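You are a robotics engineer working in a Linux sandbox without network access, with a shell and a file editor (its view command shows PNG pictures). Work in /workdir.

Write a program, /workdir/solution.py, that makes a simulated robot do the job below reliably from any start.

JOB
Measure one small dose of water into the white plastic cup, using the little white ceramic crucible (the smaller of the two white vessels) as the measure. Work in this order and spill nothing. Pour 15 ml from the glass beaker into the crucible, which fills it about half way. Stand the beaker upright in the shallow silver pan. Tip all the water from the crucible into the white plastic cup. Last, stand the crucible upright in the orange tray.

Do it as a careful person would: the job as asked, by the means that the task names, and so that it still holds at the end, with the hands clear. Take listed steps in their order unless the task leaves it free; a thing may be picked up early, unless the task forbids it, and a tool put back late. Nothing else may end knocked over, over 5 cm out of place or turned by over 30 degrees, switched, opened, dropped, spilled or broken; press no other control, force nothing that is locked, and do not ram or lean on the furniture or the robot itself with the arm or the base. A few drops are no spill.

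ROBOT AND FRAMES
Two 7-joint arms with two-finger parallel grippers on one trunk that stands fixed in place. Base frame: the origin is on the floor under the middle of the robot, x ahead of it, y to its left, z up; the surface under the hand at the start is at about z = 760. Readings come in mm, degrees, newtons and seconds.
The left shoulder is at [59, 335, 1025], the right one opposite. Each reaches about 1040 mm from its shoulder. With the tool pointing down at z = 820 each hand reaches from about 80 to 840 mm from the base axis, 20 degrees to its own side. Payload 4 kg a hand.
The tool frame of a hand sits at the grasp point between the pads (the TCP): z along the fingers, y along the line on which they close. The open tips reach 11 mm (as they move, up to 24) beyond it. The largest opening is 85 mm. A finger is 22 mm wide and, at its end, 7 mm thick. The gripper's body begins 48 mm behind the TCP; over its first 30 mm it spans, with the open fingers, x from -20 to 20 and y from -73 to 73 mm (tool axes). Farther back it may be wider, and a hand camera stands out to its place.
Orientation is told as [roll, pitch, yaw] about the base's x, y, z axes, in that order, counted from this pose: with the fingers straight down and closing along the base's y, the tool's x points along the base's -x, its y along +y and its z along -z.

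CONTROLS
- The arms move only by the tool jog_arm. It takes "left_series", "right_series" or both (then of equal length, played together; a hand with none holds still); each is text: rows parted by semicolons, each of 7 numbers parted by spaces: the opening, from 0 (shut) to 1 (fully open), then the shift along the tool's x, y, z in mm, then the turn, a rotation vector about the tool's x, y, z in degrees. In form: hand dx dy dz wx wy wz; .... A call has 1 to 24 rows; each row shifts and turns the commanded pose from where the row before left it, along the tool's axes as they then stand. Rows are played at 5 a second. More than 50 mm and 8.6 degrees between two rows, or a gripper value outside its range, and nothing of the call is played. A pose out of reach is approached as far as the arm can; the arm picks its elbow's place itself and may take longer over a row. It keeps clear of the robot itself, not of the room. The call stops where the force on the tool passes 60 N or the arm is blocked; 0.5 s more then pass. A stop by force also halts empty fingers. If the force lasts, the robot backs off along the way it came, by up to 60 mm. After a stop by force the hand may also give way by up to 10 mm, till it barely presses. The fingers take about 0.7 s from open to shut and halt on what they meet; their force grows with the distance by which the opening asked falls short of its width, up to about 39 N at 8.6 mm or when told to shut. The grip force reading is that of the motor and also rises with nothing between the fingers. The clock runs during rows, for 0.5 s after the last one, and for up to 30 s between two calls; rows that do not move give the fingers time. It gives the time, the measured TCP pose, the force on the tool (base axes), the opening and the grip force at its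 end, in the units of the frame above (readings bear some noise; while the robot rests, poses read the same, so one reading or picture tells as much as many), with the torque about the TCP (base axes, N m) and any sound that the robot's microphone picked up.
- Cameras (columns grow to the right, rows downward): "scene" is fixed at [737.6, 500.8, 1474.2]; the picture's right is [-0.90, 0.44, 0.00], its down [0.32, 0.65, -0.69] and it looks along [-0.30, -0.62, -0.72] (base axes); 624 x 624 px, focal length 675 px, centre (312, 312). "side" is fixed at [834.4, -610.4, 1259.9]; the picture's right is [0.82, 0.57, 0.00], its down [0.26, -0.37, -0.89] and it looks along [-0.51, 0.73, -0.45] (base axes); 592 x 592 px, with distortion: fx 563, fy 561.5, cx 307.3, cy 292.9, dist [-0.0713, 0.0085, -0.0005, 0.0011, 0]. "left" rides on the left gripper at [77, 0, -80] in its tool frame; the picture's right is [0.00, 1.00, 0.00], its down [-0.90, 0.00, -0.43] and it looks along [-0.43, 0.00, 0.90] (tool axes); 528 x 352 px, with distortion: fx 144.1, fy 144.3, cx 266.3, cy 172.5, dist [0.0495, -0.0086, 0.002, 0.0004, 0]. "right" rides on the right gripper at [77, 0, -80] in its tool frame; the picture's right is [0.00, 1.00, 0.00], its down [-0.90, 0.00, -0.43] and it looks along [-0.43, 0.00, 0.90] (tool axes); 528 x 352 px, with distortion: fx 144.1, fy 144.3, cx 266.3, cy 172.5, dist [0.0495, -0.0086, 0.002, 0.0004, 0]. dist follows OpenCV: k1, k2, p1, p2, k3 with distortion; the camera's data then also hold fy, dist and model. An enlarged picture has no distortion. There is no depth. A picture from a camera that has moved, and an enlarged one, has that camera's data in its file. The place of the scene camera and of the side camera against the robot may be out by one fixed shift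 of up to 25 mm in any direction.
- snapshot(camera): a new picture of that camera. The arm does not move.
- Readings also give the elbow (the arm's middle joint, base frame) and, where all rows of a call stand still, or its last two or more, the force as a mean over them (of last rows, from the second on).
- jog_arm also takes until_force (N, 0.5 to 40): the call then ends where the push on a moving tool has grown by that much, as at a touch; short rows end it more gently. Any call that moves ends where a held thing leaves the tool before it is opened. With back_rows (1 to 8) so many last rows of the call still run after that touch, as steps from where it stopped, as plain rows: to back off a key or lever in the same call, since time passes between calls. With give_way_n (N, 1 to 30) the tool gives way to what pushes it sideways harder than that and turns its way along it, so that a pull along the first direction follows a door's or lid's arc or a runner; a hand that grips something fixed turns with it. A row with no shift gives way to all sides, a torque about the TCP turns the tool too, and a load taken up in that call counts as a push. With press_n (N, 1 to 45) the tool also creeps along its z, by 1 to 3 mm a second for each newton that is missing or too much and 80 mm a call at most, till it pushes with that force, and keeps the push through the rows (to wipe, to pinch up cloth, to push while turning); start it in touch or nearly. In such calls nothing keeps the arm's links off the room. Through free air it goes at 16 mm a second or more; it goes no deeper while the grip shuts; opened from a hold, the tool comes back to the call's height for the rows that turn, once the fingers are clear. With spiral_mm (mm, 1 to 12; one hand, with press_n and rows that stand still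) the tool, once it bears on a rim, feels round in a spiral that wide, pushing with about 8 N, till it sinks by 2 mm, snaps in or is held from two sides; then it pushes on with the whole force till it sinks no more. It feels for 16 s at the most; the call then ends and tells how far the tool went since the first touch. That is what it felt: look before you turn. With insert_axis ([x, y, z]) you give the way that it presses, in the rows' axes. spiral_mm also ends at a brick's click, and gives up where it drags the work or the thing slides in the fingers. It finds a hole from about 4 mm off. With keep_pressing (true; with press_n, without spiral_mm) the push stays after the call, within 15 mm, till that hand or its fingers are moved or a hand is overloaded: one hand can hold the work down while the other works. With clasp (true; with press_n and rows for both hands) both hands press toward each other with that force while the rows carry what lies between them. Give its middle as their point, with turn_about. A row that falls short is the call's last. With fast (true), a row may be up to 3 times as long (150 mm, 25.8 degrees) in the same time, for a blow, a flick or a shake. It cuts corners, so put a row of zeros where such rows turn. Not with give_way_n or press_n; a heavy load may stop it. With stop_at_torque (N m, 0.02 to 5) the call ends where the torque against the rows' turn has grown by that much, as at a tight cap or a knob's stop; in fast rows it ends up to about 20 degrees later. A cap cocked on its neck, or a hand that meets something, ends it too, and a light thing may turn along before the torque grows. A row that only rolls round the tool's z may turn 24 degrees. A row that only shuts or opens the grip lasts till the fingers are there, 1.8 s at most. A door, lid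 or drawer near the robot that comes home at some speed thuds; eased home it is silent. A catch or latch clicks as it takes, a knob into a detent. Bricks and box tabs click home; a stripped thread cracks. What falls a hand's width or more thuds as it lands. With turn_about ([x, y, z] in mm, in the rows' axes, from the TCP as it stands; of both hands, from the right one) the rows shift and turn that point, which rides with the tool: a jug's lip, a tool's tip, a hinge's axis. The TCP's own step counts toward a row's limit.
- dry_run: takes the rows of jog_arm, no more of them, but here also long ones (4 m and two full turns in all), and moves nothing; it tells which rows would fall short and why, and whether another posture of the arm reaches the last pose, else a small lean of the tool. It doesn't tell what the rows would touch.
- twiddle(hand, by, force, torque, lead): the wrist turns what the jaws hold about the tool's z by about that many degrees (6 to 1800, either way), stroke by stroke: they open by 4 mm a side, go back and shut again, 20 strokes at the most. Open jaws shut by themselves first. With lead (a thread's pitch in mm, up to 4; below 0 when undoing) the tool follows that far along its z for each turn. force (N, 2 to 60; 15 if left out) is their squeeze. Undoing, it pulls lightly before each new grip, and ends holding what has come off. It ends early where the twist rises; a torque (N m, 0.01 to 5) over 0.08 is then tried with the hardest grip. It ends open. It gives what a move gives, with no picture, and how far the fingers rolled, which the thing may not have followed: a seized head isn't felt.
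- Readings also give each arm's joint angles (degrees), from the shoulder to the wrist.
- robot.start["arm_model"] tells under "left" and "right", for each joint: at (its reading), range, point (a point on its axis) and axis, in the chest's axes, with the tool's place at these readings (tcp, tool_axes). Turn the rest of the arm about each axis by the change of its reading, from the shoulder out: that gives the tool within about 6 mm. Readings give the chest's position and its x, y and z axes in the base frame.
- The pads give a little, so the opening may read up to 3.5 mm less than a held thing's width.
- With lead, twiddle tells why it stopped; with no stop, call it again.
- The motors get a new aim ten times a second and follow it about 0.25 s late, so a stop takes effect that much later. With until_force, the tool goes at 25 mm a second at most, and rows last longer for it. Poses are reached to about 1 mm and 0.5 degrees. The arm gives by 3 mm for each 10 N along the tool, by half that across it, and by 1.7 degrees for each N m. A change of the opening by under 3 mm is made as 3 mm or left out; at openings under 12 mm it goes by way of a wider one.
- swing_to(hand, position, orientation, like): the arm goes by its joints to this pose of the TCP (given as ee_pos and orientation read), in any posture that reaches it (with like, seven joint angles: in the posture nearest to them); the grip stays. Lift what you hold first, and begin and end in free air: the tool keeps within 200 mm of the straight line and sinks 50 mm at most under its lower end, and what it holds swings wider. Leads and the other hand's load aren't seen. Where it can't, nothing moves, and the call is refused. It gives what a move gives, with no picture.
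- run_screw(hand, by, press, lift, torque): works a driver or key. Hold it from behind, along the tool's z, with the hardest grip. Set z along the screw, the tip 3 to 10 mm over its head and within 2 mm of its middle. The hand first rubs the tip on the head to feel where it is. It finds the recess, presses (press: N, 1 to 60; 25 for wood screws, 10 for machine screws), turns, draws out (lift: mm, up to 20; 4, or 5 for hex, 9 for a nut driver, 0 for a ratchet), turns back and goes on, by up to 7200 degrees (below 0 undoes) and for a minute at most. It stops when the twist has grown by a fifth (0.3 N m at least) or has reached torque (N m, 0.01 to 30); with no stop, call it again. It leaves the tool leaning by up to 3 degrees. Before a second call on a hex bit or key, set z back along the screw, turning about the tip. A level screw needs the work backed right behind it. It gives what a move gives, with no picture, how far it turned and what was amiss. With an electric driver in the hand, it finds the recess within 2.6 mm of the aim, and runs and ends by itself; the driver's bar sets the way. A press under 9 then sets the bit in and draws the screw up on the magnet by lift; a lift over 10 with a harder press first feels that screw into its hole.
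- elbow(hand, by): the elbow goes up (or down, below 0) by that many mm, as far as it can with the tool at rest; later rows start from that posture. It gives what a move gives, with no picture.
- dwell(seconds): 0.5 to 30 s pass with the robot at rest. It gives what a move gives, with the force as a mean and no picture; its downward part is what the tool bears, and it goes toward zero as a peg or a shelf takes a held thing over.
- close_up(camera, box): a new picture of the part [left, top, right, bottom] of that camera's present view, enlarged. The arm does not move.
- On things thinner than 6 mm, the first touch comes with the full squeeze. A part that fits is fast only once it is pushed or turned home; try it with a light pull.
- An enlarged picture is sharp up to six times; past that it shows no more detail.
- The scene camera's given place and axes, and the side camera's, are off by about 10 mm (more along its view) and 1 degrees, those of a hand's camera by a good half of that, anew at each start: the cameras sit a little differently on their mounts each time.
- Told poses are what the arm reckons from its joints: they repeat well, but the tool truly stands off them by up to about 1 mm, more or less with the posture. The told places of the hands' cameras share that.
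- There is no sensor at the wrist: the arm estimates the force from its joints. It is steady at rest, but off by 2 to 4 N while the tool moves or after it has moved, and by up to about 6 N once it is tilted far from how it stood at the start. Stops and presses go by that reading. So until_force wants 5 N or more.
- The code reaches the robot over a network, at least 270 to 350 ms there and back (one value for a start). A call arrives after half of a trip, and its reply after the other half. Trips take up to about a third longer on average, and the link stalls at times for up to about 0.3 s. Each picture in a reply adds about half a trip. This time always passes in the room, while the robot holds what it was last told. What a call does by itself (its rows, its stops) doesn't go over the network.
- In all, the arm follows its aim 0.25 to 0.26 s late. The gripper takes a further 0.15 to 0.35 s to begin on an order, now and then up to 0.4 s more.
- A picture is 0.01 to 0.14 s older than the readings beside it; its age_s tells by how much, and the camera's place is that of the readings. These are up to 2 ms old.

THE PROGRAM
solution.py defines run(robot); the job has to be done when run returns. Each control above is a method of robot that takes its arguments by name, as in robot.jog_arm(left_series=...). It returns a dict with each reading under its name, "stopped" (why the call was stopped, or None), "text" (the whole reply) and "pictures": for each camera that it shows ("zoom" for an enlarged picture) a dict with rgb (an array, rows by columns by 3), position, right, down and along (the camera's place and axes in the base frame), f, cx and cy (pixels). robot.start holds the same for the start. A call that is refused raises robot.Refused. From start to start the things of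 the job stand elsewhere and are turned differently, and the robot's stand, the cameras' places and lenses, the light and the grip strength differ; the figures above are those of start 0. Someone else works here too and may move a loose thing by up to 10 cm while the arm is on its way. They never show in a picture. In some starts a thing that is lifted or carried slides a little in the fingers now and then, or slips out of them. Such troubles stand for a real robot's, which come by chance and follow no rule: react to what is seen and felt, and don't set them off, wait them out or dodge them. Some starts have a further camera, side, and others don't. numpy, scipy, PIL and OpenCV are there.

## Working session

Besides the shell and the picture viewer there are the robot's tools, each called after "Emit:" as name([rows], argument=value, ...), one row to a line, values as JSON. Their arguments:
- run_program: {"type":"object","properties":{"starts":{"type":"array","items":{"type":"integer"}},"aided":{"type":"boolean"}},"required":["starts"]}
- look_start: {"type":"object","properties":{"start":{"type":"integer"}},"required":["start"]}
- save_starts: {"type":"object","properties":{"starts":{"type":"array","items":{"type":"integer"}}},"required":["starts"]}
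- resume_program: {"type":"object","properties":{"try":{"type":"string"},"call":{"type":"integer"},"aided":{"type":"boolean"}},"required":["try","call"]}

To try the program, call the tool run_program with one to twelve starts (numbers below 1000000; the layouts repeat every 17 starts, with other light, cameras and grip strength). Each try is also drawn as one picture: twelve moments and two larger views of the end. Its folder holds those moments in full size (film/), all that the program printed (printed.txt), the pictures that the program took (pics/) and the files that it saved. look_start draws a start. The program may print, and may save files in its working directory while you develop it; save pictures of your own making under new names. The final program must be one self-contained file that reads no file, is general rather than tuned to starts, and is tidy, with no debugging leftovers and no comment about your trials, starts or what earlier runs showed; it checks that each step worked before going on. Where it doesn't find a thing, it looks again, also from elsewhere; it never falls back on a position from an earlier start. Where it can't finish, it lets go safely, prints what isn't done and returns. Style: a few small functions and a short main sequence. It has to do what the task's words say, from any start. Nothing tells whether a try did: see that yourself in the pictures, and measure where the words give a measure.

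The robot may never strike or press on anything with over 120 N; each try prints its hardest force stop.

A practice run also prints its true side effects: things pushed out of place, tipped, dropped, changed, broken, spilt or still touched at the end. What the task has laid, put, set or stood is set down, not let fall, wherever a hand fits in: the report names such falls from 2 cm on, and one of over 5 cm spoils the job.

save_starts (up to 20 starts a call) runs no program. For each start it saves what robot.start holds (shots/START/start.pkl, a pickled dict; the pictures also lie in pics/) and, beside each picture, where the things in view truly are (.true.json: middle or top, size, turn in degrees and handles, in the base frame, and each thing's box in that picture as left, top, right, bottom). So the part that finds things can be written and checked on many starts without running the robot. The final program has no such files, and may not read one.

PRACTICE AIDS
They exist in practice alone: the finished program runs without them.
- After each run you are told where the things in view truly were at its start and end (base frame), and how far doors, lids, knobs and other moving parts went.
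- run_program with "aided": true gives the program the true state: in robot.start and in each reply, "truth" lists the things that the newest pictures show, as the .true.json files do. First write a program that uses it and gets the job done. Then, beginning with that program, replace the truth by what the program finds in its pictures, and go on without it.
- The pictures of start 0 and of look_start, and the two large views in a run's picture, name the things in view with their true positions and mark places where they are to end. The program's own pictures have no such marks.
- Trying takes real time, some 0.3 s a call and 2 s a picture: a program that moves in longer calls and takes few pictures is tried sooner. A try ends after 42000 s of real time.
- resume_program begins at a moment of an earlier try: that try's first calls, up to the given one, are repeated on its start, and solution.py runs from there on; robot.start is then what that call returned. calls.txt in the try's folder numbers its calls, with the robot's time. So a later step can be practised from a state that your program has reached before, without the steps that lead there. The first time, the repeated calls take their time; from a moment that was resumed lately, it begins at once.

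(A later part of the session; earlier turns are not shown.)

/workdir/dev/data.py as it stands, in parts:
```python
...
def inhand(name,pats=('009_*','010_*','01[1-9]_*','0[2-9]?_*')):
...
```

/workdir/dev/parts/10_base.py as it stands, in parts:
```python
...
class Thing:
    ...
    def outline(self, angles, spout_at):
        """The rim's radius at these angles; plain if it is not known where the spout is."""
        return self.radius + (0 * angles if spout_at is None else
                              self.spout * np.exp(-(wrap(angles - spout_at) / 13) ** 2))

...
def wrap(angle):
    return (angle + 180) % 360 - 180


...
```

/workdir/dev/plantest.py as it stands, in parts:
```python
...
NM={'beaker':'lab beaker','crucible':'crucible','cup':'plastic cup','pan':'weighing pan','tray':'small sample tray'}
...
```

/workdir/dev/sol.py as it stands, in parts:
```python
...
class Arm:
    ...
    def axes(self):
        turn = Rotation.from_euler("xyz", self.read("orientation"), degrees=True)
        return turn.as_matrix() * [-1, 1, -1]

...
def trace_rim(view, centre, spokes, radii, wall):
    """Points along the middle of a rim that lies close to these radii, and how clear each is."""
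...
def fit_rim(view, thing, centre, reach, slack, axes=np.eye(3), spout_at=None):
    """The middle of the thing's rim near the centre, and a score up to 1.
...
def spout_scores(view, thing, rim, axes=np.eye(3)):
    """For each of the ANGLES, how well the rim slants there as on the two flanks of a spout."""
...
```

```bash
cd /workdir; cat dev/parts/40_plan.py dev/parts/50_look.py
```

```text
@dataclass
class Step:
    """A step of the job: the ways in which the arm could do it, and what to do along the chosen one."""
    paths: Callable
    target: object
    action: Callable = None
    words: str = ""
    tried: list = field(default_factory=list)

    def options(self, pose, grip):
        """Each path, its grip and its drawback, which grows if it has been tried time and again."""
        for path, then, drawback in self.paths(self.target, pose, grip):
            tries = sum(np.all(abs(path[2] - earlier)[3:] < [20, 5]) for earlier in self.tried)
            yield np.array([pose, *path]), then, drawback + max(tries - 1, 0) / 2


@dataclass
class Course:
    """A rehearsed way through one or more steps."""
    pose: np.ndarray
    joints: np.ndarray
    grip: Grip
    cost: float = 0.0
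    leeway: float = np.inf
    legs: list = field(default_factory=list)        # (swivel of the elbow, path, grip) for each step


def headings(pose, step=15):
    """Headings that the wrist may be able to turn to."""
    return pose[3] + np.arange(-270, 271, step)


def between(pose, end, share):
    """A waypoint in front of the wall cabinet, with a share of the turn done."""
    x, y = (pose[:2] + end[:2]) / 2
    return np.r_[min(x, 390), np.clip(y, -220, 220), ALOFT, pose[3:] + share * (end - pose)[3:]]


def short_of(grip, target, heading):
    """The pose aloft from which the target shows beyond the fingers and what they hold."""
    lean = grip.lean if grip else 30
    return np.r_[target.xy - (60 + 1.5 * lean) * flat(heading)[:2], ALOFT, heading, lean]


def tilts(vessel):
    """Those on the way to pouring: carried, waiting, and on to the steepest."""
    steep = (vessel.brim, vessel.brim + 12) if vessel.spout else (50, 80, 110)
    return max(vessel.brim - 20, 0), max(vessel.brim - 9, 0), *steep


def tilted(grip, target, heading, tilt):
    """The pose that has the held vessel's lip over the target, as low as is safe."""
    vessel, (cos, sin) = grip.thing, cos_sin(tilt)
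    reach = vessel.radius + vessel.wall / 2 + vessel.spout
    if vessel.spout:
        height = max(3 + vessel.height * cos - vessel.spout * sin, target.height + 12) + 1.5 * max(0, 38 - tilt)
        aside = -flat(heading) - vessel.radius * np.radians(grip.twist) * flat(heading + 90)
    else:
        height = target.height + max(5 + vessel.height * cos - 8 * sin, 10)
        aside = 5 * flat(heading)       # so that what clings to the outside also drips into the target
    lip = np.r_[target.xy, TABLE + height] + aside
    return grip.pose(lip - reach * (cos * flat(heading) - sin * UP), heading, tilt)


def free_paths(end, pose, grip):
    """To a pose, with whatever is held kept upright."""
    end = np.r_[end[:4], grip.lean] if grip else end
    for share in (0.1, 0.5, 0.9):
        yield [between(pose, end, share), end], grip, abs(share - 0.5) / 100


def look_paths(thing, pose, grip):
    """To where the thing is in view."""
    for heading in headings(pose, 30):
        yield from free_paths(short_of(grip, thing, heading), pose, grip)


def grasp_paths(vessel, pose, _):
    """Over the vessel, down beside it, and in along the fingers."""
    turns = vessel.heading + np.array([-360, 0, 360]) if vessel.spout else headings(pose, 20)
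    leans = (30, 40, 20, 10, 0) if vessel.spout else (45, 35, 55)
    for heading, lean, share in product(turns, leans, (0.2, 0.8)):
        grip = Grip(vessel, lean, vessel.hold * tool_axes(np.array([0, lean]))[2])
        held = grip.above(vessel.xy, vessel.foot, heading)
        near = backed_off(held, 75)
        over = at_height(near, ALOFT)
        if abs(heading - pose[3]) < 330:
            yield [between(pose, over, share), over, near, held], grip, abs(lean - leans[0]) / 100


def pour_paths(target, pose, grip):
    """Across upright, round to a heading while beginning to tip, down, over, and back."""
    for heading, swing in product(headings(pose), (-70, 0, 70)):
        curve = [tilted(grip, target, heading, tilt) for tilt in tilts(grip.thing)]
        way = at_height(np.array([pose, short_of(grip, target, heading + swing), curve[0]]), CARRIED)
        yield [*way, *curve, curve[0], way[2]], grip, abs(swing) / 1000


def place_paths(target, pose, grip):
    """Upright, across to where the target is in view, over it, down, and out."""
    for heading, swing in product(headings(pose), (-70, 0, 70)):
        upright, down = np.r_[pose[:3], pose[3] + swing, grip.lean], grip.above(target.xy, target.floor, heading)
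        way, out = at_height(np.array([upright, short_of(grip, target, heading), down]), CARRIED), backed_off(down, 75)
        yield [*way, down, out, at_height(out, ALOFT)], grip, abs(swing) / 1000


def rehearse_step(arm, courses, step):
    """Extends each course by each path. Keeps the best few for each way of holding the vessel."""
    swivels = (0, -20, 20) if courses[0].grip else (0, -20, 20, -40, 40, -70, 70)
    trials = [(course, swivel, *option) for course in courses
              for option in step.options(course.pose, course.grip) for swivel in swivels]
    before, swivels, paths, grips, drawbacks = zip(*trials)
    load = None
    if courses[0].grip:
        vessel = grips[0].thing
        spots = [grip.rim - np.linspace(0.2, 0.85, 3)[:, None] * vessel.height * grip.up for grip in grips]
        load = np.array(spots), vessel.radius + 4, [thing for thing in vessel.others if thing is not step.target]
    poses, joints, leeway, effort = arm.rehearse(
        np.array([course.joints for course in before]), np.array(swivels), np.array(paths), grips[0], load)
    costs = np.exp(-np.maximum(leeway, -5) / 12) + np.maximum(-leeway, 0) / 2 + effort / 2500 + drawbacks
    longer = [Course(poses[i], joints[i], grips[i], course.cost + costs[i], min(course.leeway, leeway[i]),
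                     course.legs + [(swivels[i], paths[i][1:], grips[i])]) for i, course in enumerate(before)]
    kept = {}
    for course in sorted(longer, key=lambda course: course.cost):
        kind = kept.setdefault(course.grip and course.grip.lean, [])
        if len(kind) < 3 and all(abs(course.pose[3] - other.pose[3]) > 40 for other in kind):
            kind.append(course)
    best = sorted((course for kind in kept.values() for course in kind), key=lambda course: course.cost)
    return [course for course in best if course.cost < best[0].cost + 3][:8]


def best_course(arm, steps):
    """The safest way through the steps from where the arm is."""
    courses = [Course(arm.pose, arm.read("joint angles"), arm.grip)]
    for step in steps:
        courses = rehearse_step(arm, courses, step)
    return courses[0]


def begin(arm, steps):
    """Readies the elbow for the first of the steps. Gives its path and the grip."""
    course = best_course(arm, steps)
    if course.leeway < -10:
        raise NoWay(f"the {arm.side} arm has no clear way")
    swivel, path, grip = course.legs[0]
    arm.swing(*arm.swivelled(arm.read("joint angles")[None], arm.pose[None], np.array([swivel])))
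    return path, grip


def travel(arm, end):
    """Goes to a pose, or to where a thing is in view."""
    step = Step(look_paths, end) if isinstance(end, Thing) else Step(free_paths, end * arm.mirror)
    arm.go(*begin(arm, [step])[0])


def park(arm):
    """Takes the arm out of the way, and unwinds its joints."""
    travel(arm, REST)
    if np.abs(arm.read("joint angles") - REST_JOINTS).max() > 20:
        with suppress(arm.robot.Refused):
            arm.swing(REST_JOINTS)


def fixed_views(robot):
    return [View(robot.snapshot(camera=name)["pictures"][name])
            for name in ("scene", "side") if name in robot.start["pictures"]]


def guess(views, thing, others):
    """Puts the thing where it shows best in all the views, apart from where the others stand."""
    points, votes = grid(*WORK_AREA, 2, TABLE + thing.height), 0
    for view in views:
        votes = votes + cv2.GaussianBlur(cv2.dilate(presence(view, thing, points, 2), disc(19)), (0, 0), 3)
    for other in others:
        votes[other.outside(points) < thing.radius] = -np.inf
    thing.xy, thing.foot, thing.spout_votes = points.reshape(-1, 3)[votes.argmax(), :2], 0.0, 0


def sight(arm, thing, reach, sure=SURE):
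    """Measures a standing thing within reach of its last place. Gives the view and the rim, if it shows."""
    view = arm.close_up(thing.top, thing.radius + np.hypot(*thing.half) + 0.8 * reach)
    if view is None:
        return None
    if thing.name == "tray":
        rim, heading, score = fit_tray(view, thing)
    else:
        (rim, score), heading = fit_rim(view, thing, thing.top, reach, 7 if arm.mount_error.any() else 16), 0
    if score < sure:
        return None
    if thing.spout:
        thing.spout_votes = 0.6 * thing.spout_votes + spout_scores(view, thing, rim)
        heading = ANGLES[thing.spout_votes.argmax()]
    thing.xy, thing.heading = view.onto(rim, thing.top[2])[:2], wrap(heading)
    return view, rim


def calibrate(arm, sightings):
    """Finds how the camera is really mounted, from things seen from several sides."""
    def misses(unknown):
        result = [unknown[:6] / [5, 5, 5, 0.5, 0.5, 0.5], unknown[6:] / 50]
        for thing, view, rim in sightings:
            seen, true = (rim - view.position) @ view.axes, View(view.picture, unknown[:6])
            place = thing.top + np.r_[unknown[6:].reshape(-1, 2)[arm.things.index(thing)], 0]
            ray, distance = (place - true.position) @ true.axes, np.linalg.norm(seen)
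            aside, beyond = np.cross(ray, seen) / distance / 0.6, 100 * (np.linalg.norm(ray) / distance - 1)
            result.append(0.3 * aside if thing.name == "tray" else np.r_[aside, beyond])
        return np.concatenate(result)

    unknown = np.zeros(6 + 2 * len(arm.things))
    for loss in ("soft_l1", "cauchy"):
        unknown = least_squares(misses, unknown, loss=loss).x
    arm.mount_error = unknown[:6]
    for thing, shift in zip(arm.things, unknown[6:].reshape(-1, 2)):
        thing.xy = thing.xy + shift


def survey(arms):
    """Finds all the things, calibrates each hand's camera on them, and has a good look at the spout."""
    robot, things, seen = arms[0].robot, arms[0].things, set()
    views = [View(picture) for picture in robot.start["pictures"].values()]
    for index, thing in enumerate(things):
        guess(views, thing, things[:index])
    for arm in arms:
        arm.go(np.r_[350, arm.position[1:], TOUR[-1, 3:]] * [1, 1, 1, arm.mirror[3], 1])
        park(arm)
    views += fixed_views(robot)
    for arm in arms:
        sightings = []
        for pose in TOUR:
            travel(arm, pose)
            views.append(arm.snapshot())
            for index, thing in enumerate(things):
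                if thing not in seen:
                    guess(views, thing, {*seen, *things[:index]})
                sighting = sight(arm, thing, 30)
                if sighting:
                    seen.add(thing)
                    sightings.append((thing, *sighting))
        calibrate(arm, sightings)
        park(arm)
    for thing in things:
        if thing.spout or thing not in seen:
            arm = arms[0] if thing.xy[1] > 0 else arms[1]
            travel(arm, thing)
            find(arm, thing)
            park(arm)


def find(arm, thing):
    """Looks for a thing at its last place and all over the desk, from here and then from elsewhere."""
    others = [other for other in thing.others if not (arm.grip and other is arm.grip.thing)]
    last, views = replace(thing), []
    for lookout in (None, last, thing, READY, thing, TOUR[0], thing, TOUR[1], thing):
        with suppress(Trouble):
            if lookout is not None:
                travel(arm, lookout)
        thing.xy, thing.foot = last.xy, last.foot
        if sight(arm, thing, 20):
            return
        views += [arm.snapshot(), *fixed_views(arm.robot)]
        guess(views, thing, others)
        if sight(arm, thing, 30):
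            return
    raise Trouble(f"the {thing.name} is not to be seen")


def confirm(arm, thing, shift=15):
    """Measures a thing again, and makes sure that it stands within the shift of its last place.

    The closer it has to be, the fainter it may show.
    """
    last = thing.xy
    sighting = sight(arm, thing, 15, SURE * (0.4 + shift / 25))
    if not sighting or np.linalg.norm(thing.xy - last) > shift:
        thing.xy = last
        raise Moved(f"the {thing.name} is not where it was")
    return sighting


def check_grip(arm):
    """Measures where the vessel sits in the hand. Gives the view, its rim and its axes."""
    grip, vessel = arm.grip, arm.grip.thing
    rim, axes = arm.position + arm.axes @ grip.rim, arm.axes @ tool_axes(np.array([0, grip.lean])).T
    view = arm.close_up(rim, vessel.radius + 12, axes)
    rim, score = fit_rim(view, vessel, rim, 12, 11, axes, grip.twist) if view else (rim, 0)
    if score < 0.8 * SURE or abs(arm.read("gripper_width") - 2 * vessel.radius) > 6:
        raise Slipped(f"the {vessel.name} is slipping out")
    grip.rim = (rim - arm.position) @ arm.axes * [1, 0, 1]
    if vessel.spout:
        turns = grip.twist + wrap(ANGLES - grip.twist)
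        grip.twist = turns[np.argmax(spout_scores(view, vessel, rim, axes) - abs(turns - grip.twist) / 200)]
    if np.linalg.norm(grip.rim - vessel.hold * grip.up) > vessel.hold / 3 + 5 or abs(grip.twist) > 20:
        raise Slipped(f"the {vessel.name} has slid too far")
    return view, rim, axes
```

```bash
cd /workdir; cat dev/parts/60_job.py; cat dev/rigcfg.py; cat dev/harness.py; cat dev/piv4.py
```

```text
def rise(arm):
    """Brings the hand aloft from wherever it is, and what it holds upright."""
    if arm.grip:
        arm.go(at_height(arm.pose, ALOFT), mm=14)
        arm.go(np.r_[arm.pose[:4], arm.grip.lean])
    elif arm.pose[2] < ALOFT - 5:
        arm.go(backed_off(arm.pose, min(75, ALOFT - arm.pose[2])), mm=15)
        arm.go(at_height(arm.pose, ALOFT))


def touch_down(arm, down, margin):
    """Lowers the vessel by feel from the margin over the pose. Gives how much higher it came to stand."""
    arm.go(at_height(down, max(arm.pose[2], down[2])), at_height(down, min(arm.pose[2], down[2] + margin)))
    arm.glide(at_height(down, down[2] - 2 - margin / 2), mm=margin / 8, until_force=6)
    return arm.pose[2] - down[2]


def free_spot(vessel, near, room, area=((430, -260), (780, 260))):
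    """The place on the desk nearest to a point that lies this far from the other things."""
    points = np.r_[[vessel.top], grid(*area, 5, TABLE).reshape(-1, 3)]
    lack = np.maximum(room - np.min([other.outside(points) for other in vessel.others], 0), 0)
    return Thing("spot", xy=points[np.argmin(5 * lack + np.linalg.norm(points[:, :2] - near[:2], axis=1)), :2])


def put_down(arm):
    """Stands whatever is still in the hand on the nearest free spot, and leaves it."""
    grip, vessel = arm.grip, arm.grip.thing
    spot = free_spot(vessel, arm.position, 60)
    arm.set_fingers(0)
    if arm.read("gripper_width") > vessel.radius:
        if np.linalg.norm(arm.position[:2] - spot.xy) > 15 or abs(arm.pose[4] - grip.lean) > 5:
            rise(arm)
            arm.go(*at_height(begin(arm, [Step(place_paths, spot)])[0][:3], ALOFT))
        touch_down(arm, grip.above(arm.position[:2], 0, arm.pose[3]), 45)
        arm.set_fingers(vessel.gape)
    arm.grip, vessel.xy, vessel.foot = None, arm.position[:2], 0.0
    rise(arm)


def take(arm, vessel, path, grip):
    """Grasps the vessel and lifts it off the desk, looking at each stage."""
    heading = path[-1][3]
    arm.set_fingers(vessel.gape)
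    arm.go(*path[:2])
    confirm(arm, vessel)
    if vessel.spout:
        heading += wrap(vessel.heading - heading)
    if abs(heading - path[-1][3]) > 12:
        raise Moved("the spout points another way")
    arm.go(backed_off(grip.above(vessel.xy, vessel.foot, heading), 75))
    confirm(arm, vessel)
    held = grip.above(vessel.xy, vessel.foot, heading)
    arm.go(backed_off(held, 70))
    if not arm.glide(held, mm=8, until_force=10):
        raise Moved(f"something is in the way to the {vessel.name}")
    confirm(arm, vessel, shift=4)
    arm.set_fingers(0)
    arm.grip, grip.lean, vessel.spout_votes = grip, arm.pose[4], 0
    for height in (0, LOW):
        arm.glide(at_height(held, held[2] + height), mm=5)
        depth, clear = water_depth(vessel, *check_grip(arm))
        vessel.depths += [depth] * int(clear / 0.02)


def hover(arm, target, path):
    """Brings the held vessel's lip over the target, tipped not quite enough to run. Gives the heading."""
    heading = path[2][3]
    arm.go(*path[:2])
    confirm(arm, target)
    check_grip(arm)
    carried, waiting = (tilted(arm.grip, target, heading, tilt) for tilt in tilts(arm.grip.thing)[:2])
    arm.go(at_height(carried, CARRIED))
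    check_grip(arm)
    arm.go(carried, waiting, mm=12, degrees=3)
    return heading


def content(crucible, view, rim, axes=np.eye(3)):
    """The water that shows in the crucible, in ml."""
    depth, clear = water_depth(crucible, view, rim, axes)
    return CRUCIBLE_VOLUME - crucible.room(depth) if clear > 0.03 else 0.0


def gauge(arm, crucible, heading):
    """The crucible's water, read with the beaker tipped so little that the camera looks well into it."""
    tilt = min(tilts(arm.grip.thing)[1], arm.grip.lean + 15)
    arm.go(tilted(arm.grip, crucible, heading, tilt), mm=12, degrees=3)
    return content(crucible, *confirm(arm, crucible, shift=8))


def head_for(volume, rows):
    """How far beyond the onset of the flow the beaker tips, on average, to pour the volume in so many rows."""
    return (volume / 0.43 / (rows + 0.6)) ** (2 / 3) + 0.09 * volume


def burst(arm, crucible, heading, top):
    """Tips the beaker briskly to the first of these tilts, through the others, and briskly back."""
    waiting = tilts(arm.grip.thing)[1]
    series = [*np.arange(top[0], waiting, -3)[:0:-1], *top, *np.arange(top[-1], waiting, -4)[1:], waiting]
    arm.play([tilted(arm.grip, crucible, heading, tilt) for tilt in series])
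    arm.robot.dwell(seconds=1)


def measure_out(arm, crucible, path, grip):
    """Pours the dose in short, even bursts, since a dribble sprays. What each gave corrects the next."""
    beaker, heading, onset = grip.thing, hover(arm, crucible, path), 3.5
    volume = gauge(arm, crucible, heading)
    for _ in range(7):
        if volume > DOSE - 1.3:
            break
        check_grip(arm)
        arm.go(tilted(grip, crucible, heading, tilts(beaker)[1]), mm=8, degrees=3)
        confirm(arm, crucible, shift=3)
        wanted = min(DOSE - volume, 12)
        rows = 1 + int(wanted / 2.6)
        middle = beaker.brim + onset + head_for(wanted, rows)
        burst(arm, crucible, heading, middle + 0.063 * wanted * np.linspace(-1, 1, rows + 1))
        seen = gauge(arm, crucible, heading)
        gained = wanted if volume and not seen else max(seen - volume, 0)       # never pour on blindly
        onset += min(head_for(wanted, rows) - head_for(gained, rows), 2)
        if gained and not volume:
            onset -= 0.4        # a wet lip runs sooner
        beaker.depths = [beaker.depth + gained / beaker.room(1)]
        volume += gained
    print(f"{volume:.1f} ml are in the crucible")
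    if volume <= DOSE - 1.3:
        raise Trouble("the crucible does not fill")
    arm.go(tilted(grip, crucible, heading, tilts(beaker)[0]), path[-1], mm=12, degrees=3)


def tip_out(arm, cup, path, grip):
    """Empties the crucible into the cup."""
    crucible, heading = grip.thing, hover(arm, cup, path)
    for _ in range(3):
        check_grip(arm)
        confirm(arm, cup, shift=6)
        curve = [tilted(grip, cup, heading, tilt) for tilt in tilts(crucible)[1:]]
        arm.go(curve[0], mm=5)
        arm.glide(*curve[1:], mm=12, degrees=5)
        arm.robot.dwell(seconds=3)
        arm.glide(*curve[::-1], mm=12, degrees=7)
        if content(crucible, *check_grip(arm)) < 1:
            return arm.go(path[-1])
    raise Trouble("the crucible does not empty")


def stand(arm, base, path, grip):
    """Stands the held vessel on the base, lets go, and sees that it is there."""
    vessel, lookout = grip.thing, at_height(path[1], ALOFT)
    arm.go(*path[:2])
    if base.height:
        confirm(arm, base)
    check_grip(arm)
    down = grip.above(base.xy, base.floor, path[3][3])
    arm.go(at_height(down, CARRIED), at_height(down, down[2] + 35))
    check_grip(arm)
    if touch_down(arm, grip.above(base.xy, base.floor, path[3][3]), 14) > 6:
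        arm.go(at_height(down, ALOFT), lookout, mm=14)
        find(arm, base)
        moved = np.linalg.norm(grip.above(base.xy, base.floor, path[3][3]) - down) > 5
        raise (Moved if moved else Slipped)(f"the {vessel.name} does not go into the {base.name}")
    arm.set_fingers(vessel.gape)
    arm.grip, vessel.xy, vessel.foot = None, base.xy, base.floor
    rise(arm)
    find(arm, vessel)
    if base.height:
        arm.go(lookout)
        find(arm, base)
        if base.outside(vessel.top) > 0:
            vessel.foot = 0.0
            raise Moved(f"the {vessel.name} is not in the {base.name}")


def handle(arm, vessel, steps):
    """Takes the vessel and does what steps it can with it, striking off each. Ends parked, with an empty hand."""
    grasp = Step(grasp_paths, vessel, take)
    travel(arm, READY)
    for _ in range(12):
        step = steps[0] if arm.grip else grasp
        try:
            path, grip = begin(arm, steps if arm.grip else [grasp, *steps])
            step.tried.append(path[2])
            step.action(arm, step.target, path, grip)
        except NoWay as trouble:
            print(f"Thinking again: {trouble}")
            break
        except Moved as trouble:
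            print(f"Looking again: {trouble}")
            rise(arm)
            find(arm, step.target)
        except Slipped as trouble:
            print(f"Taking it afresh: {trouble}")
            put_down(arm)
            find(arm, vessel)
        else:
            if step is not grasp:
                steps.pop(0)
        if not steps:
            break
    if arm.grip:
        put_down(arm)
        find(arm, vessel)
    travel(arm, READY)
    park(arm)


def fitter_arm(arms, vessel, steps):
    """The arm that has the safer way through the steps, and its leeway. Carries low if there is room."""
    for vessel.lift in (LOW, ALOFT - TABLE - vessel.height + vessel.hold):
        courses = [best_course(arm, [Step(free_paths, READY * arm.mirror), Step(grasp_paths, vessel), *steps])
                   for arm in arms]
        arm, course = min(zip(arms, courses), key=lambda pair: pair[1].cost)
        if course.leeway > 0:
            break
    return arm, course.leeway


def work(arms, vessel, steps):
    """Has the steps done, if need be by both arms in turn, or with the crucible brought nearer first."""
    for _ in range(3):
        (arm, leeway), target = fitter_arm(arms, vessel, steps), steps[0].target
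        if leeway < 0 and target.name == "crucible":
            nearer = [Step(place_paths, free_spot(target, [480, -60], 100, ((440, -150), (560, 50))), stand)]
            handle(fitter_arm(arms, target, nearer)[0], target, nearer)
            arm = fitter_arm(arms, vessel, steps)[0]
        handle(arm, vessel, steps)
        if not steps:
            return
    raise Trouble(f"the {vessel.name} gives too much trouble")


def run(robot):
    tray = Thing("tray", 3, 24, 2, floor=4, half=(53.5, 33.5))
    beaker = Thing("beaker", 34.5, 95, 1.7, spout=3.7, bore=33, hold=27, depths=[40])
    pan = Thing("pan", 44.3, 15, 0.7, floor=4)
    cup = Thing("cup", 31.6, 61, 0.8)
    crucible = Thing("crucible", 20.15, 40, 1.4, bore=17.95, taper=0.115, hold=9, depths=[11])
    things = [tray, beaker, pan, cup, crucible]
    for thing in things:
        thing.others = [other for other in things if other is not thing]
    arms = [Arm(robot, side, things) for side in ("left", "right")]
    with_beaker = [Step(pour_paths, crucible, measure_out, "pour the dose into the crucible"),
                   Step(place_paths, pan, stand, "stand the beaker in the pan")]
    with_crucible = [Step(pour_paths, cup, tip_out, "tip the water into the cup"),
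                     Step(place_paths, tray, stand, "stand the crucible in the tray")]
    try:
        survey(arms)
        work(arms, beaker, with_beaker)
        work(arms, crucible, with_crucible)
    except Exception as trouble:        # whatever went wrong, the hands are emptied safely
        print(f"Stopped: {trouble}. Not done:", "; ".join(step.words for step in with_beaker + with_crucible))
        for arm in arms:
            with suppress(Trouble, robot.Refused):
                put_down(arm) if arm.grip else rise(arm)
import numpy as np
STARTS=[102,107,110,114,27,116,120,122,124,126,129,131]
V=[{},{'twist':12},{'pivot':3.5},{'twist':12,'pivot':3.5}]
def variant(s): return V[STARTS.index(s)%len(V)]
def patch(sol,P,log): pass
import sys,pickle,time,os,shutil,importlib.util,traceback; sys.path.insert(0,'/workdir/dev')
import numpy as np
shutil.copy('/workdir/dev/sol.py','sol_used.py')
spec=importlib.util.spec_from_file_location('sol','sol_used.py'); sol=importlib.util.module_from_spec(spec); sys.modules['sol']=sol; spec.loader.exec_module(sol)
NM={'beaker':'lab beaker','crucible':'crucible','cup':'plastic cup','pan':'weighing pan','tray':'small sample tray'}
np.set_printoptions(suppress=True,precision=1,linewidth=250)
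START=int(os.getcwd().split('start')[-1].split('_')[0])
class S: stack=[]; R=None; ctx={}; last={}
def log(*a): print(S.R.n,'%.0f'%S.R.last['clock'],'/'.join(S.stack),*a,file=S.R.ev,flush=True)
class Proxy:
    def __init__(s,robot):
        s.r=robot; s.start=dict(robot.start,pictures={k:v for k,v in robot.start['pictures'].items() if k!='side' or START%2==0 or START<100}); s.Refused=robot.Refused; s.n=0; s.truth={}; s.last=robot.start; s.log=open('log.txt','w'); s.ev=open('ev.txt','w'); s.see(robot.start)
        pickle.dump(robot.start,open('start.pkl','wb'))
    def see(s,r):
        t=r.get('truth') or []
        if isinstance(t,dict): t=t.get('things',[])
        for x in t: s.truth[x['name']]=x
    def __getattr__(s,name):
        def call(**kw):
            try: r=getattr(s.r,name)(**kw)
            except s.Refused as e: log('REFUSED',name,e); raise
            s.n+=1; s.see(r)
            if r.get('pictures'):
                pickle.dump(dict(pic=list(r['pictures'].values())[0],state={k:v for k,v in s.last.items() if k!='pictures'},truth=dict(s.truth),kw=kw,ctx=dict(S.ctx)),open('p%03d_%s_%s_%s.pkl'%(s.n,'-'.join(x[:5] for x in S.stack),kw['camera'],S.ctx.get('name','')),'wb'))
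            else:
                s.last=r; h=kw.get('hand') or ('left' if 'left_series' in kw else 'right')
                if h+'_ee_pos' in r: print(s.n,'%.1f'%r['clock'],'/'.join(S.stack),name,h,r[h+'_ee_pos'],r[h+'_orientation'],r[h+'_joint angles'],r[h+'_gripper_width'],r[h+'_wrist_force'],r['stopped'],r.get('sound',''),file=s.log,flush=True)
                if r['stopped'] and 'touch_down' not in S.stack: log('STOPPED',r['stopped'])
            return r
        return call
def hook(name,before=None,after=None,push=True):
    f=getattr(sol,name)
    def g(*a,**k):
        if push: S.stack.append(name)
        try:
            if before: before(*a,**k)
            r=f(*a,**k)
            if after: after(r,*a,**k)
            return r
        except sol.Trouble as e:
            if not getattr(e,'told',0): e.told=1; log('RAISE',type(e).__name__,e)
            raise
        finally:
            if push: S.stack.pop()
    setattr(sol,name,g)
def true_xy(t):
    x=S.R.truth.get(NM.get(t.name))
    return None if not x else np.array(x['centre'][:2])-(2*sol.flat(x['yaw']+180)[:2] if t.spout else 0)
def thingd(t): return dict(t.__dict__,depths=list(t.depths))
def b_sight(arm,t,reach,*a,**k): S.ctx=dict(name=t.name,thing=thingd(t),err=arm.mount_error,reach=reach); S.last.clear()
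def a_sight(r,arm,t,*a,**k):
    q=true_xy(t); x=S.R.truth.get(NM[t.name])
    log('sight',arm.side[0],t.name,'OK' if r else 'no','sc %.2f'%S.last.get('sc',-1),t.xy,'' if q is None else 'err %s'%(t.xy-q),'dz %.1f'%(r[1][2]-t.top[2]) if r else '',
        ('head %.0f/%.0f depth %s'%(t.heading,sol.wrap(x['yaw']+180) if x else 999,S.last.get('wd')) if r and t.spout else '')); S.ctx={}
def a_fit(r,*a,**k): S.last.setdefault('sc',r[-1]); S.last['c']=r[0]
def a_wd(r,*a,**k): S.last['wd']='%.1f(%.0f)'%(r[0],r[1]*1000)
def b_grip(arm): g=arm.grip; S.ctx=dict(name=g.thing.name,thing=thingd(g.thing),err=arm.mount_error,grip=(g.lean,g.rim)); S.last.clear(); S.arm=arm
WD=sol.water_depth
def a_grip(r,arm):
    g=arm.grip; x=S.R.truth.get(NM[g.thing.name]); ax=r[2]; e=''
    if x: e='err %s tilt %s/%.0f'%(ax.T@(r[1]-(np.array(x['centre'])+ax[:,2]*(g.thing.height/2+.3)-(2*ax[:,0] if g.thing.spout else 0))),x.get('tilt'),g.lean-arm.pose[4])
    log('grip',g.thing.name,'sc %.2f'%S.last['sc'],'slide',sol.tool_axes(np.array([0,g.lean]))@(g.rim-g.thing.hold*g.up),'tw %d'%g.twist,'w',arm.read('gripper_width'),e,'lvl %.1f'%WD(g.thing,*r)[0] if g.thing.spout and ax[2,2]>.99 else ''); S.ctx={}
def a_course(c,arm,steps):
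    if len(steps)>1 or c.grip or c.leeway<5: log('plan',arm.side,'cost %.2f lee %.0f lean %s'%(c.cost,c.leeway,c.grip and c.grip.lean),*['(%d h%d)'%(l,p[-1][3]) for l,p,g in c.legs])
def install():
    for n in('survey','find','take','measure_out','tip_out','stand','put_down'): hook(n)
    hook('sight',b_sight,a_sight,False); hook('check_grip',b_grip,a_grip,False)
    hook('fit_rim',None,a_fit,False); hook('fit_tray',None,a_fit,False); hook('water_depth',None,a_wd,False)
    hook('guess',None,lambda r,v,t,o: (true_xy(t) is None or np.linalg.norm(t.xy-true_xy(t))>25 or 'find' in S.stack) and log('guess',t.name,t.xy,true_xy(t)),False)
    hook('calibrate',None,lambda r,arm,s: log('calib',arm.side,len(s),arm.mount_error,*[(t.xy-true_xy(t)) for t in arm.things if true_xy(t) is not None]),False)
    hook('best_course',None,a_course,False)
    hook('content',None,lambda r,*a: log('CONTENT %.1f'%r,S.last['wd']),False)
    hook('burst',lambda arm,c,h,b: log('BURST',b-arm.grip.thing.brim,'brim %.1f'%arm.grip.thing.brim,np.unique(arm.grip.thing.depths)))
    hook('touch_down',None,lambda r,arm,*a: log('touch %.1f'%r,arm.reading['stopped']))
def desk(tag,c):
    for name in('scene','side'):
        if name in S.R.r.start['pictures']:
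            px=sol.View(S.R.r.start['pictures'][name]).pixels(np.r_[c,760]+150*sol.AROUND); n=S.R.r.start['pictures'][name]['rgb'].shape[0]
            box=np.clip([px.min(0),px.max(0)],0,n).astype(int).ravel().tolist()
            pickle.dump(dict(pic=S.R.r.close_up(camera=name,box=box)['pictures']['zoom'],c=c),open('desk_%s_%s.pkl'%(tag,name),'wb'))
class Done(BaseException): pass
def rig():
    import rigcfg,glob,re
    P=rigcfg.variant(START); print('VARIANT',P)
    def survey(arms):
        for t in arms[0].things:
            x=S.R.truth[NM[t.name]]; t.xy=true_xy(t); t.heading=sol.wrap(x['yaw']+180)+(P.get('twist',0) if t.spout else 0)
        ev=open(sorted(f for f in glob.glob('/workdir/runs/*_start%d/ev.txt'%START) if 'calib right' in open(f).read())[-1]).read()
        for arm in arms:
            arm.mount_error=np.array(re.search(r'calib %s \d+ \[(.*?)\]'%arm.side,ev)[1].split(),float)
            arm.go(np.r_[350, arm.position[1:], sol.TOUR[-1, 3:]] * [1, 1, 1, arm.mirror[3], 1]); sol.park(arm)
    sol.survey=survey; sight=sol.sight; take=sol.take
    def sight2(arm,t,*a):
        h=t.heading; r=sight(arm,t,*a); t.heading=h if t.spout else t.heading; return r
    def take2(arm,v,path,grip): take(arm,v,path,grip); grip.lean+=P.get('pivot',0)*bool(v.spout)
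    sol.sight,sol.take=sight2,take2; rigcfg.patch(sol,P,log)
def run(robot):
    if os.path.exists('/workdir/dev/RIG'): rig()
    install(); S.R=Proxy(robot); t0=time.time()
    def b_handle(arm,v,steps):
        if v.spout and steps[0].target.name=='crucible': S.c=steps[0].target.xy; desk('before',S.c)
    def a_handle(r,arm,v,steps):
        if v.spout:
            desk('after',S.c)
            if os.path.exists('/workdir/dev/RIG'): raise Done
    hook('handle',b_handle,a_handle,False)
    try: sol.run(S.R)
    except Done: pass
    except Exception: traceback.print_exc(file=sys.stdout); raise
    print('calls',S.R.n,'clock %.0f'%S.R.last['clock'],'real %.0f'%(time.time()-t0))
from data import *
from multiprocessing import Pool
def turned(ax,p): return ax@Rotation.from_euler('y',p,degrees=True).as_matrix()
def ring_score(vessel,view,rim,axes,depth):
    spokes = AROUND @ axes.T
    spokes -= axes[:, 2] * spokes[:, 2:] / axes[2, 2]
    inside, outside = (rim - depth * axes[:, 2] + (vessel.bore + side) * spokes for side in (-0.4, 0.4))
    return inside,outside
PS=np.arange(-12,8.1,.25)
def scan(t,v,c,ax,depth):
    P=np.array([ring_score(t,v,c,turned(ax,p),depth) for p in PS])
    step=v.colours(P[:,0],blur=1.)-v.colours(P[:,1],blur=1.); s=np.clip(step[...,2]-step[...,0],-.15,.15)
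    return s
def one(x):
    v,t,ax=x['v'],x['t'],x['ax']; tot=0
    for it in range(2):
        c,sc=fit_rim(v,t,x['guess'],12,11,turned(ax,tot),0)
        s=scan(t,v,c,ax,x['depth']); sn=np.nanmean(s[:,40:81],1); sa=np.nanmean(s,1); tot=PS[sn.argmax()]
    return x['f'],x['lean'],np.degrees(np.arccos(ax[2,2])),x['tt'],tot,sn.max(),PS[sa.argmax()],sa.max(),x['depth']
def gen():
    for x in inhand('beaker',('019_*','02*')):
        d=x.pop('d'); x['tt']=d['truth'][NM['beaker']]['tilt']; D=d['ctx']['thing']['depths']
        if not D: continue
        x['depth']=np.median(D); yield x
if __name__=='__main__':
    with Pool(2) as p: R=list(p.imap(one,gen(),4))
    pickle.dump(R,open('/tmp/piv4.pkl','wb')); last=None
    for f,lean,cmd,tt,p,k,pa,ka,dep in R:
        run=f.split('/')[0]
        if run!=last: print('\n',run,'L%.0f'%lean,end=': '); last=run
        print('%.0f:%+.0f/%+.1f(%.0f)'%(cmd,tt-cmd,p,k*100),end=' ')
```

```bash
cd /workdir/dev; ls -t | head -40 | tr '\n' ' '; for f in piv.py piv2.py piv3.py data.py; do [ -f $f ] && echo "== $f" && cat $f; done
```

```text
desk.py __pycache__ RIG sol.py rigcfg.py harness.py plan3.py piv6.py piv5.py piv4.py sheet.py loss2.py loss.py plantest.py mv2.py mv.py g103.py cmp.py sol_old.py pri.py c132.py be2.py be.py d130.py plan2.py ed9.py parts_020 lvl8.py tray2.py ed8.py lvl7.py lvl6.py ed7.py null2.py null1.py ed6.py tw.py ed5.py results.txt queue.txt == piv.py
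from data import *
def pivot_fit(view,thing,centre,axes):
    radii=thing.outline(ANGLES,0); piv=0
    def turned(a): return axes@Rotation.from_euler('y',a,degrees=True).as_matrix()
    def misses(u):
        middle=u[:3]; n=turned(u[3])[:,2]; rays=points-view.position
        met=view.position+rays*((middle-view.position)@n/(rays@n))[:,None]
        return (np.linalg.norm(met-middle,axis=1)-radii)*clear
    u=np.r_[centre,0]
    for _ in range(3):
        points,clear=trace_rim(view,u[:3],AROUND@turned(u[3]).T,radii,thing.wall)
        u=least_squares(misses,u,loss='cauchy',f_scale=.15).x
    return u
for nm in('beaker','crucible'):
  last=None
  for x in inhand(nm):
    c,sc=fit_rim(x['v'],x['t'],x['guess'],12,.12,x['ax'],0); u=pivot_fit(x['v'],x['t'],c,x['ax'])
    run=x['f'].split('/')[0]; cmd=np.degrees(np.arccos(x['ax'][2,2])); tt=x['d']['truth'][NM[nm]]['tilt']
    if run!=last: print('\n',nm,run,x['lean'],end=': '); last=run
    print('%.1f(%d/%.0f)'%(u[3],tt,cmd),end=' ')
== piv2.py
from data import *
last=None
def turned(ax,p): return ax@Rotation.from_euler('y',p,degrees=True).as_matrix()
for x in inhand('beaker'):
    v,t=x['v'],x['t']; ax=x['ax']
    if ax[2,2]<.99: continue
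    out=[]
    for it in range(3):
        c,sc=fit_rim(v,t,x['guess'],12,.12,ax,0)
        if it==0: e0=(x['ax'].T@(c-x['tc']))[0]
        k,dd,p=max((*water_depth(v,t,c,turned(ax,p))[::-1],p) for p in np.arange(-6,6.1,.5)); ax=turned(ax,p); out+=[p]
        if abs(p)<.6: break
    ef=(x['ax'].T@(c-95*ax[:,2]-x['tc']))[0]
    run=x['f'].split('/')[0]; tt=x['d']['truth'][NM['beaker']]['tilt']
    if run!=last: print('\n',run,x['lean'],end=': '); last=run
    print('%s %.1f rim %.1f foot %.1f (%d) |'%(np.array(out),dd,e0,ef,tt),end=' ')
== piv3.py
from data import *
last=None
for x in inhand('beaker'):
    v,t=x['v'],x['t']; ax=x['ax']; c,sc=fit_rim(v,t,x['guess'],12,.12,ax,0)
    f,k=spot_rim(v,Thing('floor',32.5),c-92*ax[:,2],12,.05,ax,None); o=ax.T@(f-c)
    g=v.position+(f-v.position)*(((c-92*ax[:,2]-v.position)@ax[:,2])/((f-v.position)@ax[:,2])); o2=ax.T@(g-c); e=ax.T@(g-x['tc'])
    run=x['f'].split('/')[0]; cmd=np.degrees(np.arccos(x['ax'][2,2])); tt=x['d']['truth'][NM['beaker']]['tilt']
    if run!=last: print('\n',run,x['lean'],end=': '); last=run
    print('p%.1f e%.1f z%.0f k%d (%d/%.0f) |'%(np.degrees(o2[0]/92),e[0],o[2],k*100,tt,cmd),end=' ')
== data.py
from plantest import *
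import glob,os,warnings; warnings.simplefilter('ignore')
from collections import defaultdict
np.set_printoptions(suppress=True,precision=1,linewidth=200)
def stateaxes(d,side):
    st=d['state']; return np.array(st[side+'_ee_pos']),Rotation.from_euler('xyz',st[side+'_orientation'],degrees=True).as_matrix()*[-1,1,-1]
def inhand(name,pats=('009_*','010_*','01[1-9]_*','0[2-9]?_*')):
    G=pickle.load(open('/workdir/dev/G.pkl','rb'))[0]
    for f in sorted(f for p in pats for f in glob.glob(f'/workdir/runs/{p}/p*_{name}.pkl')):
        d=pickle.load(open(f,'rb')); side=d['kw']['camera']; tag=os.path.basename(f).split('_')[1]
        if 'ctx' in d:
            if 'grip' not in d['ctx']: continue
            (lean,rim),err=d['ctx']['grip'],d['ctx']['err']
        else:
            if tag not in('shut','raised','lifted','carried','turned','tilt') or 'grip' not in d or (name=='crucible')!=(d['grip'][1]@d['grip'][1]<300): continue
            (lean,rim),err=d['grip'],G[os.path.dirname(f),side]
        if NM[name] not in d['truth']: continue
        t=mk()[name]; p,R=stateaxes(d,side); ax=R@tool_axes(np.array([0,lean])).T
        tc=np.array(d['truth'][NM[name]]['centre'])+ax[:,2]*(t.height/2+.3)-(2*ax[:,0] if name=='beaker' else 0)
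        if np.linalg.norm(tc-p-R@rim)<9: yield dict(f=f[14:-4],v=View(d['pic'],err),t=t,tc=tc,guess=p+R@rim,ax=ax,lean=lean,d=d)
def standing(pats=('01[1-9]_*','0[2-9]?_*')):
    for f in sorted(f for p in pats for f in glob.glob(f'/workdir/runs/{p}/p*.pkl')):
        d=pickle.load(open(f,'rb')); c=d.get('ctx',{})
        if 'reach' not in c or c['name']=='tray' or NM[c['name']] not in d['truth'] or not c['err'].any(): continue
        t=Thing(**c['thing']); x=d['truth'][NM[t.name]]
        tc=np.r_[x['centre'][:2],t.top[2]]-(2*flat(x['yaw']+180) if t.spout else 0)
        yield dict(f=f[14:-4],v=View(d['pic'],c['err']),t=t,tc=tc,guess=t.top,reach=c['reach'],d=d)
```

```bash
cd /workdir/dev; cat > piv7.py <<'EOF'
from data import *
from multiprocessing import Pool
def pivot_fit(view,thing,centre,axes,tw):
    radii=thing.outline(ANGLES,tw)
    def turned(a): return axes@Rotation.from_euler('y',a,degrees=True).as_matrix()
    def misses(u):
        middle=u[:3]; n=turned(u[3])[:,2]; rays=points-view.position
        met=view.position+rays*((middle-view.position)@n/(rays@n))[:,None]
        return (np.linalg.norm(met-middle,axis=1)-radii)*clear*(abs(wrap(ANGLES-tw))>30)
    u=np.r_[centre,0]
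    for _ in range(3):
        points,clear=trace_rim(view,u[:3],AROUND@turned(u[3]).T,radii,thing.wall)
        u=least_squares(misses,u,loss='cauchy',f_scale=.15).x
    return u
def one(x):
    c,sc=fit_rim(x['v'],x['t'],x['guess'],12,11,x['ax'],0)
    tw=wrap(ANGLES[np.argmax(spout_scores(x['v'],x['t'],c,x['ax'])-abs(wrap(ANGLES))/200)])
    u=pivot_fit(x['v'],x['t'],c,x['ax'],tw)
    return x['f'],x['lean'],np.degrees(np.arccos(x['ax'][2,2]))*np.sign(-x['ax'][2,0]),x['tt'],u[3],x['ax'].T@(c-x['guess'])
def gen():
    for x in inhand('beaker',('019_*','020*','021*','023*')):
        d=x.pop('d'); x['tt']=d['truth'][NM['beaker']]['tilt']; yield x
if __name__=='__main__':
    with Pool(2) as p: R=list(p.imap(one,gen(),4))
    last=None
    for f,lean,cmd,tt,p,s in R:
        run=f.split('/')[0]
        if run!=last: print('\n',run[2:].replace('_start','.'),'L%.0f'%lean,end=': '); last=run
        print('%+.0f/%+.1f%s'%(tt-abs(cmd),p,'*'*(np.linalg.norm(s)>1)),end=' ')
EOF
time python3 piv7.py
```

```text
 9.102 L30: Traceback (most recent call last):
  File "/workdir/dev/piv7.py", line 29, in <module>
    print('%+.0f/%+.1f%s'%(tt-abs(cmd),p,'*'*(np.linalg.norm(s)>1)),end=' ')
                                         ~~~^^~~~~~~~~~~~~~~~~~~~~
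TypeError: can't multiply sequence by non-int of type 'numpy.bool'

real	0m58.978s
user	1m48.531s
sys	0m6.363s
```

```bash
cd /workdir/dev; sed -i "s/'\*'\*(np.linalg.norm(s)>1)/'*'*int(np.linalg.norm(s)>1)/" piv7.py; time python3 piv7.py
```

```text
 9.102 L30: -0/+0.1* -0/+0.1 -0/+0.2 -0/+0.8* -0/+1.5* -0/+1.7 -0/+1.0* -0/+1.2 
 9.103 L0: +0/+1.3* -0/-0.2* +0/+1.0 +0/+1.3 +0/+1.7 -0/+1.3 -1/+0.7* -0/+1.2 -0/+1.0 -0/+1.3 +0/+1.0 -0/+0.9 +0/-0.3* -0/+1.0 -0/+1.2 +0/+1.4 -0/+0.4* +1/+1.1 -0/+1.5 +0/+1.0 
 9.105 L40: -0/+1.0* -0/+0.5 -0/+0.8* -0/+0.4* -1/+0.6* -1/+0.8 -1/-1.5 +1/+0.2 +1/-1.2* 
 9.107 L30: -0/+1.1 +1/+0.9 -0/+1.3 -0/+0.8 -0/-0.0 +0/+0.5 -0/+1.8 -0/+1.8 
 9.109 L30: +1/+3.6* -0/+3.2* -0/+3.3* +1/+3.6* +0/+2.9 -0/+3.2 -2/+2.7 +3/-1.5* +2/-1.2* 
 9.110 L30: +nan/-0.4* +0/+0.2 -0/+0.1 -0/-1.3* -0/+0.5 -0/-0.7 -0/-1.3 -0/-1.5 
 9.111 L10: -0/+1.9 +0/+2.0 -0/+2.0 +1/+0.5* -0/+1.4* +0/+0.7* -0/+2.0* -0/+2.3 
 9.114 L30: -0/+1.4* -0/+1.5 -0/+1.3 -0/+0.3 -0/+2.2 +0/+3.4 -0/+1.8 +1/+1.5* 
 9.115 L20: -0/+1.2 +0/+1.1* +1/+0.8* +1/-1.3* -1/-0.1* -1/+0.2 -1/+0.3 +1/-0.2 +1/-0.3 
 9.117 L10: -0/+1.7* -0/+1.3 +1/+1.7 +1/+1.7 +0/+1.0* 
 9.27 L30: -0/+0.6* -0/+0.6 -0/+0.6 -0/+0.8 +0/+2.9 -0/+2.8 -0/+2.1 -0/+2.7 
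 0.10 L30: -0/+0.5* -0/-0.6 
 0.103 L0: -0/+1.5* +0/+1.5 -0/+1.0 -0/+1.5 +0/+1.2 -1/+0.8 -0/+1.7 -0/-0.2 -0/-0.1* -0/+0.1* -0/+1.8 
 0.116 L20: -0/+2.0* -0/+2.2 +0/+1.9 -0/-0.5* -0/-0.7 -0/+1.6 -0/+1.6 -0/+3.0* -0/+2.0* 
 0.117 L10: -0/+1.1* -0/+0.9 -0/+1.2 -0/+1.2 -1/+0.9 -0/+0.5 -0/+0.6 -0/+1.2 -0/+0.9 
 0.120 L30: -0/-0.8* -0/-1.0 -0/-0.7* -0/-1.0* -0/+0.9 +0/+1.6 -0/+0.7 -0/-1.3* 
 0.121 L30: -0/+1.8 -0/+2.2 -0/+1.3 -0/+0.7 +0/+1.5 +0/+1.7 -1/-0.3 -3/-2.1* -3/-2.3 +4/-4.3* +5/-4.0* 
 0.122 L30: -0/+0.6 -0/+0.4 -0/+0.6* -0/+1.2* -0/+2.4 -0/+2.2 -1/+1.9* -0/+1.8* -0/+1.8* 
 0.123 L40: -0/+0.5 +1/+1.0 -0/+0.7 +1/-1.8* -2/-3.1 -1/-1.7 -2/-2.2 +5/-5.0* +5/-4.2 
 0.124 L30: +1/+1.1* +1/+1.5 -0/+1.0 +1/-4.7 +0/+0.5 -0/+0.8 +0/+1.4 +1/+1.3 -0/+1.5 
 0.125 L30: -0/-0.4 -0/-0.1 -0/-0.0 -0/+0.3 -1/+1.4* -2/+0.6* -2/+0.9 +2/-0.9 +2/-1.0 
 0.21 L40: -0/-4.3* -0/-4.1* -0/-3.6 
 0.6 L30: -0/+2.5* -0/+2.9 -0/+2.9 -0/+3.0 +0/+3.4 +0/+3.1 +0/+2.8* -0/+2.3* -0/+3.2 
 1.10 L40: -0/-7.1* -0/-3.1* -0/-3.1* -0/-8.3* -3/-1.4* -3/-0.6 -3/-7.1* +3/-5.2 +3/-5.7 
 1.103 L-0: -0/+0.9* +0/+1.0 -0/+1.1 -0/+0.8 +0/+1.0 +0/-0.4* +0/-0.4 +0/-0.5 -0/-0.4 -0/-0.6 +0/+0.7* 
 1.126 L30: -0/+1.4* +0/+1.8 -0/+1.8 +0/+0.0 +0/+0.6 -0/+0.2 -0/+2.3 -0/+2.1 
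 1.127 L30: -0/+0.7* -0/+0.8 -0/+0.7 -0/+0.1 +0/+1.0 +1/-0.3* +1/-0.6 
 1.128 L30: -0/+0.3* +0/+0.6 -0/+0.3 +0/+0.6 -1/+1.0 -1/+3.0 -2/+2.1 +2/-0.9* +2/-1.3 
 1.129 L40: -0/-0.4* +0/-0.2 -0/+0.7 -0/-1.2 -0/-0.6 +0/-0.8 +1/+0.7* -0/+1.0 
 1.130 L30: -0/-0.7* -1/-0.5* -0/-0.4 +0/-0.2 +0/+1.0 -0/-0.3* -0/+0.6* 
 1.131 L40: -0/-2.1* +0/-1.8 -0/-1.4 +0/-0.9* +0/+0.4 -1/+4.2 -0/-1.1* -0/-1.2* 
 1.132 L20: -0/+2.1 -0/+2.1 -0/-2.6 -0/+1.5 -0/+1.5 -0/+1.4 +1/+1.4* 
 1.133 L30: -0/-0.1* -0/-0.1 -0/-1.3 +0/-2.4* -0/-2.7* -0/+1.4* +1/+1.8 
 1.134 L10: -0/+2.4* +0/+2.4 -0/+2.3 +0/+2.4 +0/+3.0 -0/+3.2* -0/+1.5 -0/+1.9 
 1.21 L30: -0/+1.5* -0/+1.3 -0/+1.2* -0/+0.9 -0/+1.1 -0/+1.0* -0/+0.8 -0/+0.7* -1/+1.1 -1/-0.7 -1/-0.8 -1/-0.7 +1/+0.7 +1/+1.5 
 3.102 L20: -0/+1.0* -1/+0.8 -0/+1.7* -0/+1.2 +0/+1.0* -0/+1.3 -0/+1.6 
 3.107 L30: -0/+0.9 -0/+1.1 -0/+1.0 -0/+2.4 -0/+1.4 +0/+1.4 -0/+1.7 -0/+1.8 
 3.110 L30: -0/+0.5* +0/+0.2 +3/-4.6 -3/-4.7* -4/-4.4 -4/-4.9 -4/-4.6 +4/-4.8 +3/-4.6 
 3.114 L40: -0/-2.3* -1/+0.6 +4/-3.1* -4/-3.1 -4/+2.0 -4/+2.1* -3/+1.9* +nan/+0.8 -0/+1.1 +7/-4.4* +6/-4.4 -0/+2.6 +1/+2.7 +3/+0.7 +4/+0.8 
 3.116 L30: -0/+1.5* -0/+1.8 -0/+1.4 +0/+0.6 +0/+0.9 +0/+0.5 -0/+1.2 -0/+1.9 
 3.120 L0: -0/-0.5 -0/-0.3 +3/-1.5* -3/-1.8 -3/-0.8 -4/-1.3 -4/-1.0* -4/-1.0 +4/-1.2* +4/-1.6 
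 3.122 L40: -0/-0.8 +0/-0.5* +4/-2.5 -3/-4.2 -3/-4.9 -4/-4.9 -4/-4.9 +3/-2.1* +4/-2.3 
 3.124 L30: +0/+0.8* -0/+1.1 -0/-0.4 -0/+2.3* +0/+2.7 -0/+2.7 -0/+1.2* -0/+2.2 
 3.126 L30: -0/+1.8* +0/+1.0* -0/+3.2* -1/+1.6* -0/+1.9 -0/+1.7 -0/+0.5* -0/+1.0 
 3.129 L30: -0/+0.7* +0/+0.7 +4/-3.8* -4/-4.1* -4/-4.2 -4/-4.5 -4/-4.3 -4/-4.3 +4/-3.5 +5/-3.3 -0/+0.2* -1/+0.3* +4/-2.6* +3/-2.7* 
 3.131 L40: -0/-2.1 -0/-1.6 +6/-5.7* -6/-5.2 -6/-4.5 -7/-4.8 -7/-4.4 -7/-5.2 -7/-4.4 +7/-5.3 +7/-0.8* -0/+0.8* -0/+0.6 +4/-1.9* +4/-1.7 
 3.27 L40: -0/-1.4* -0/-0.6 -0/-1.2 -0/-3.5 +0/+6.5 +0/+6.5 -0/+6.5* -0/+7.9 
real	0m55.029s
user	1m41.428s
sys	0m5.928s
```

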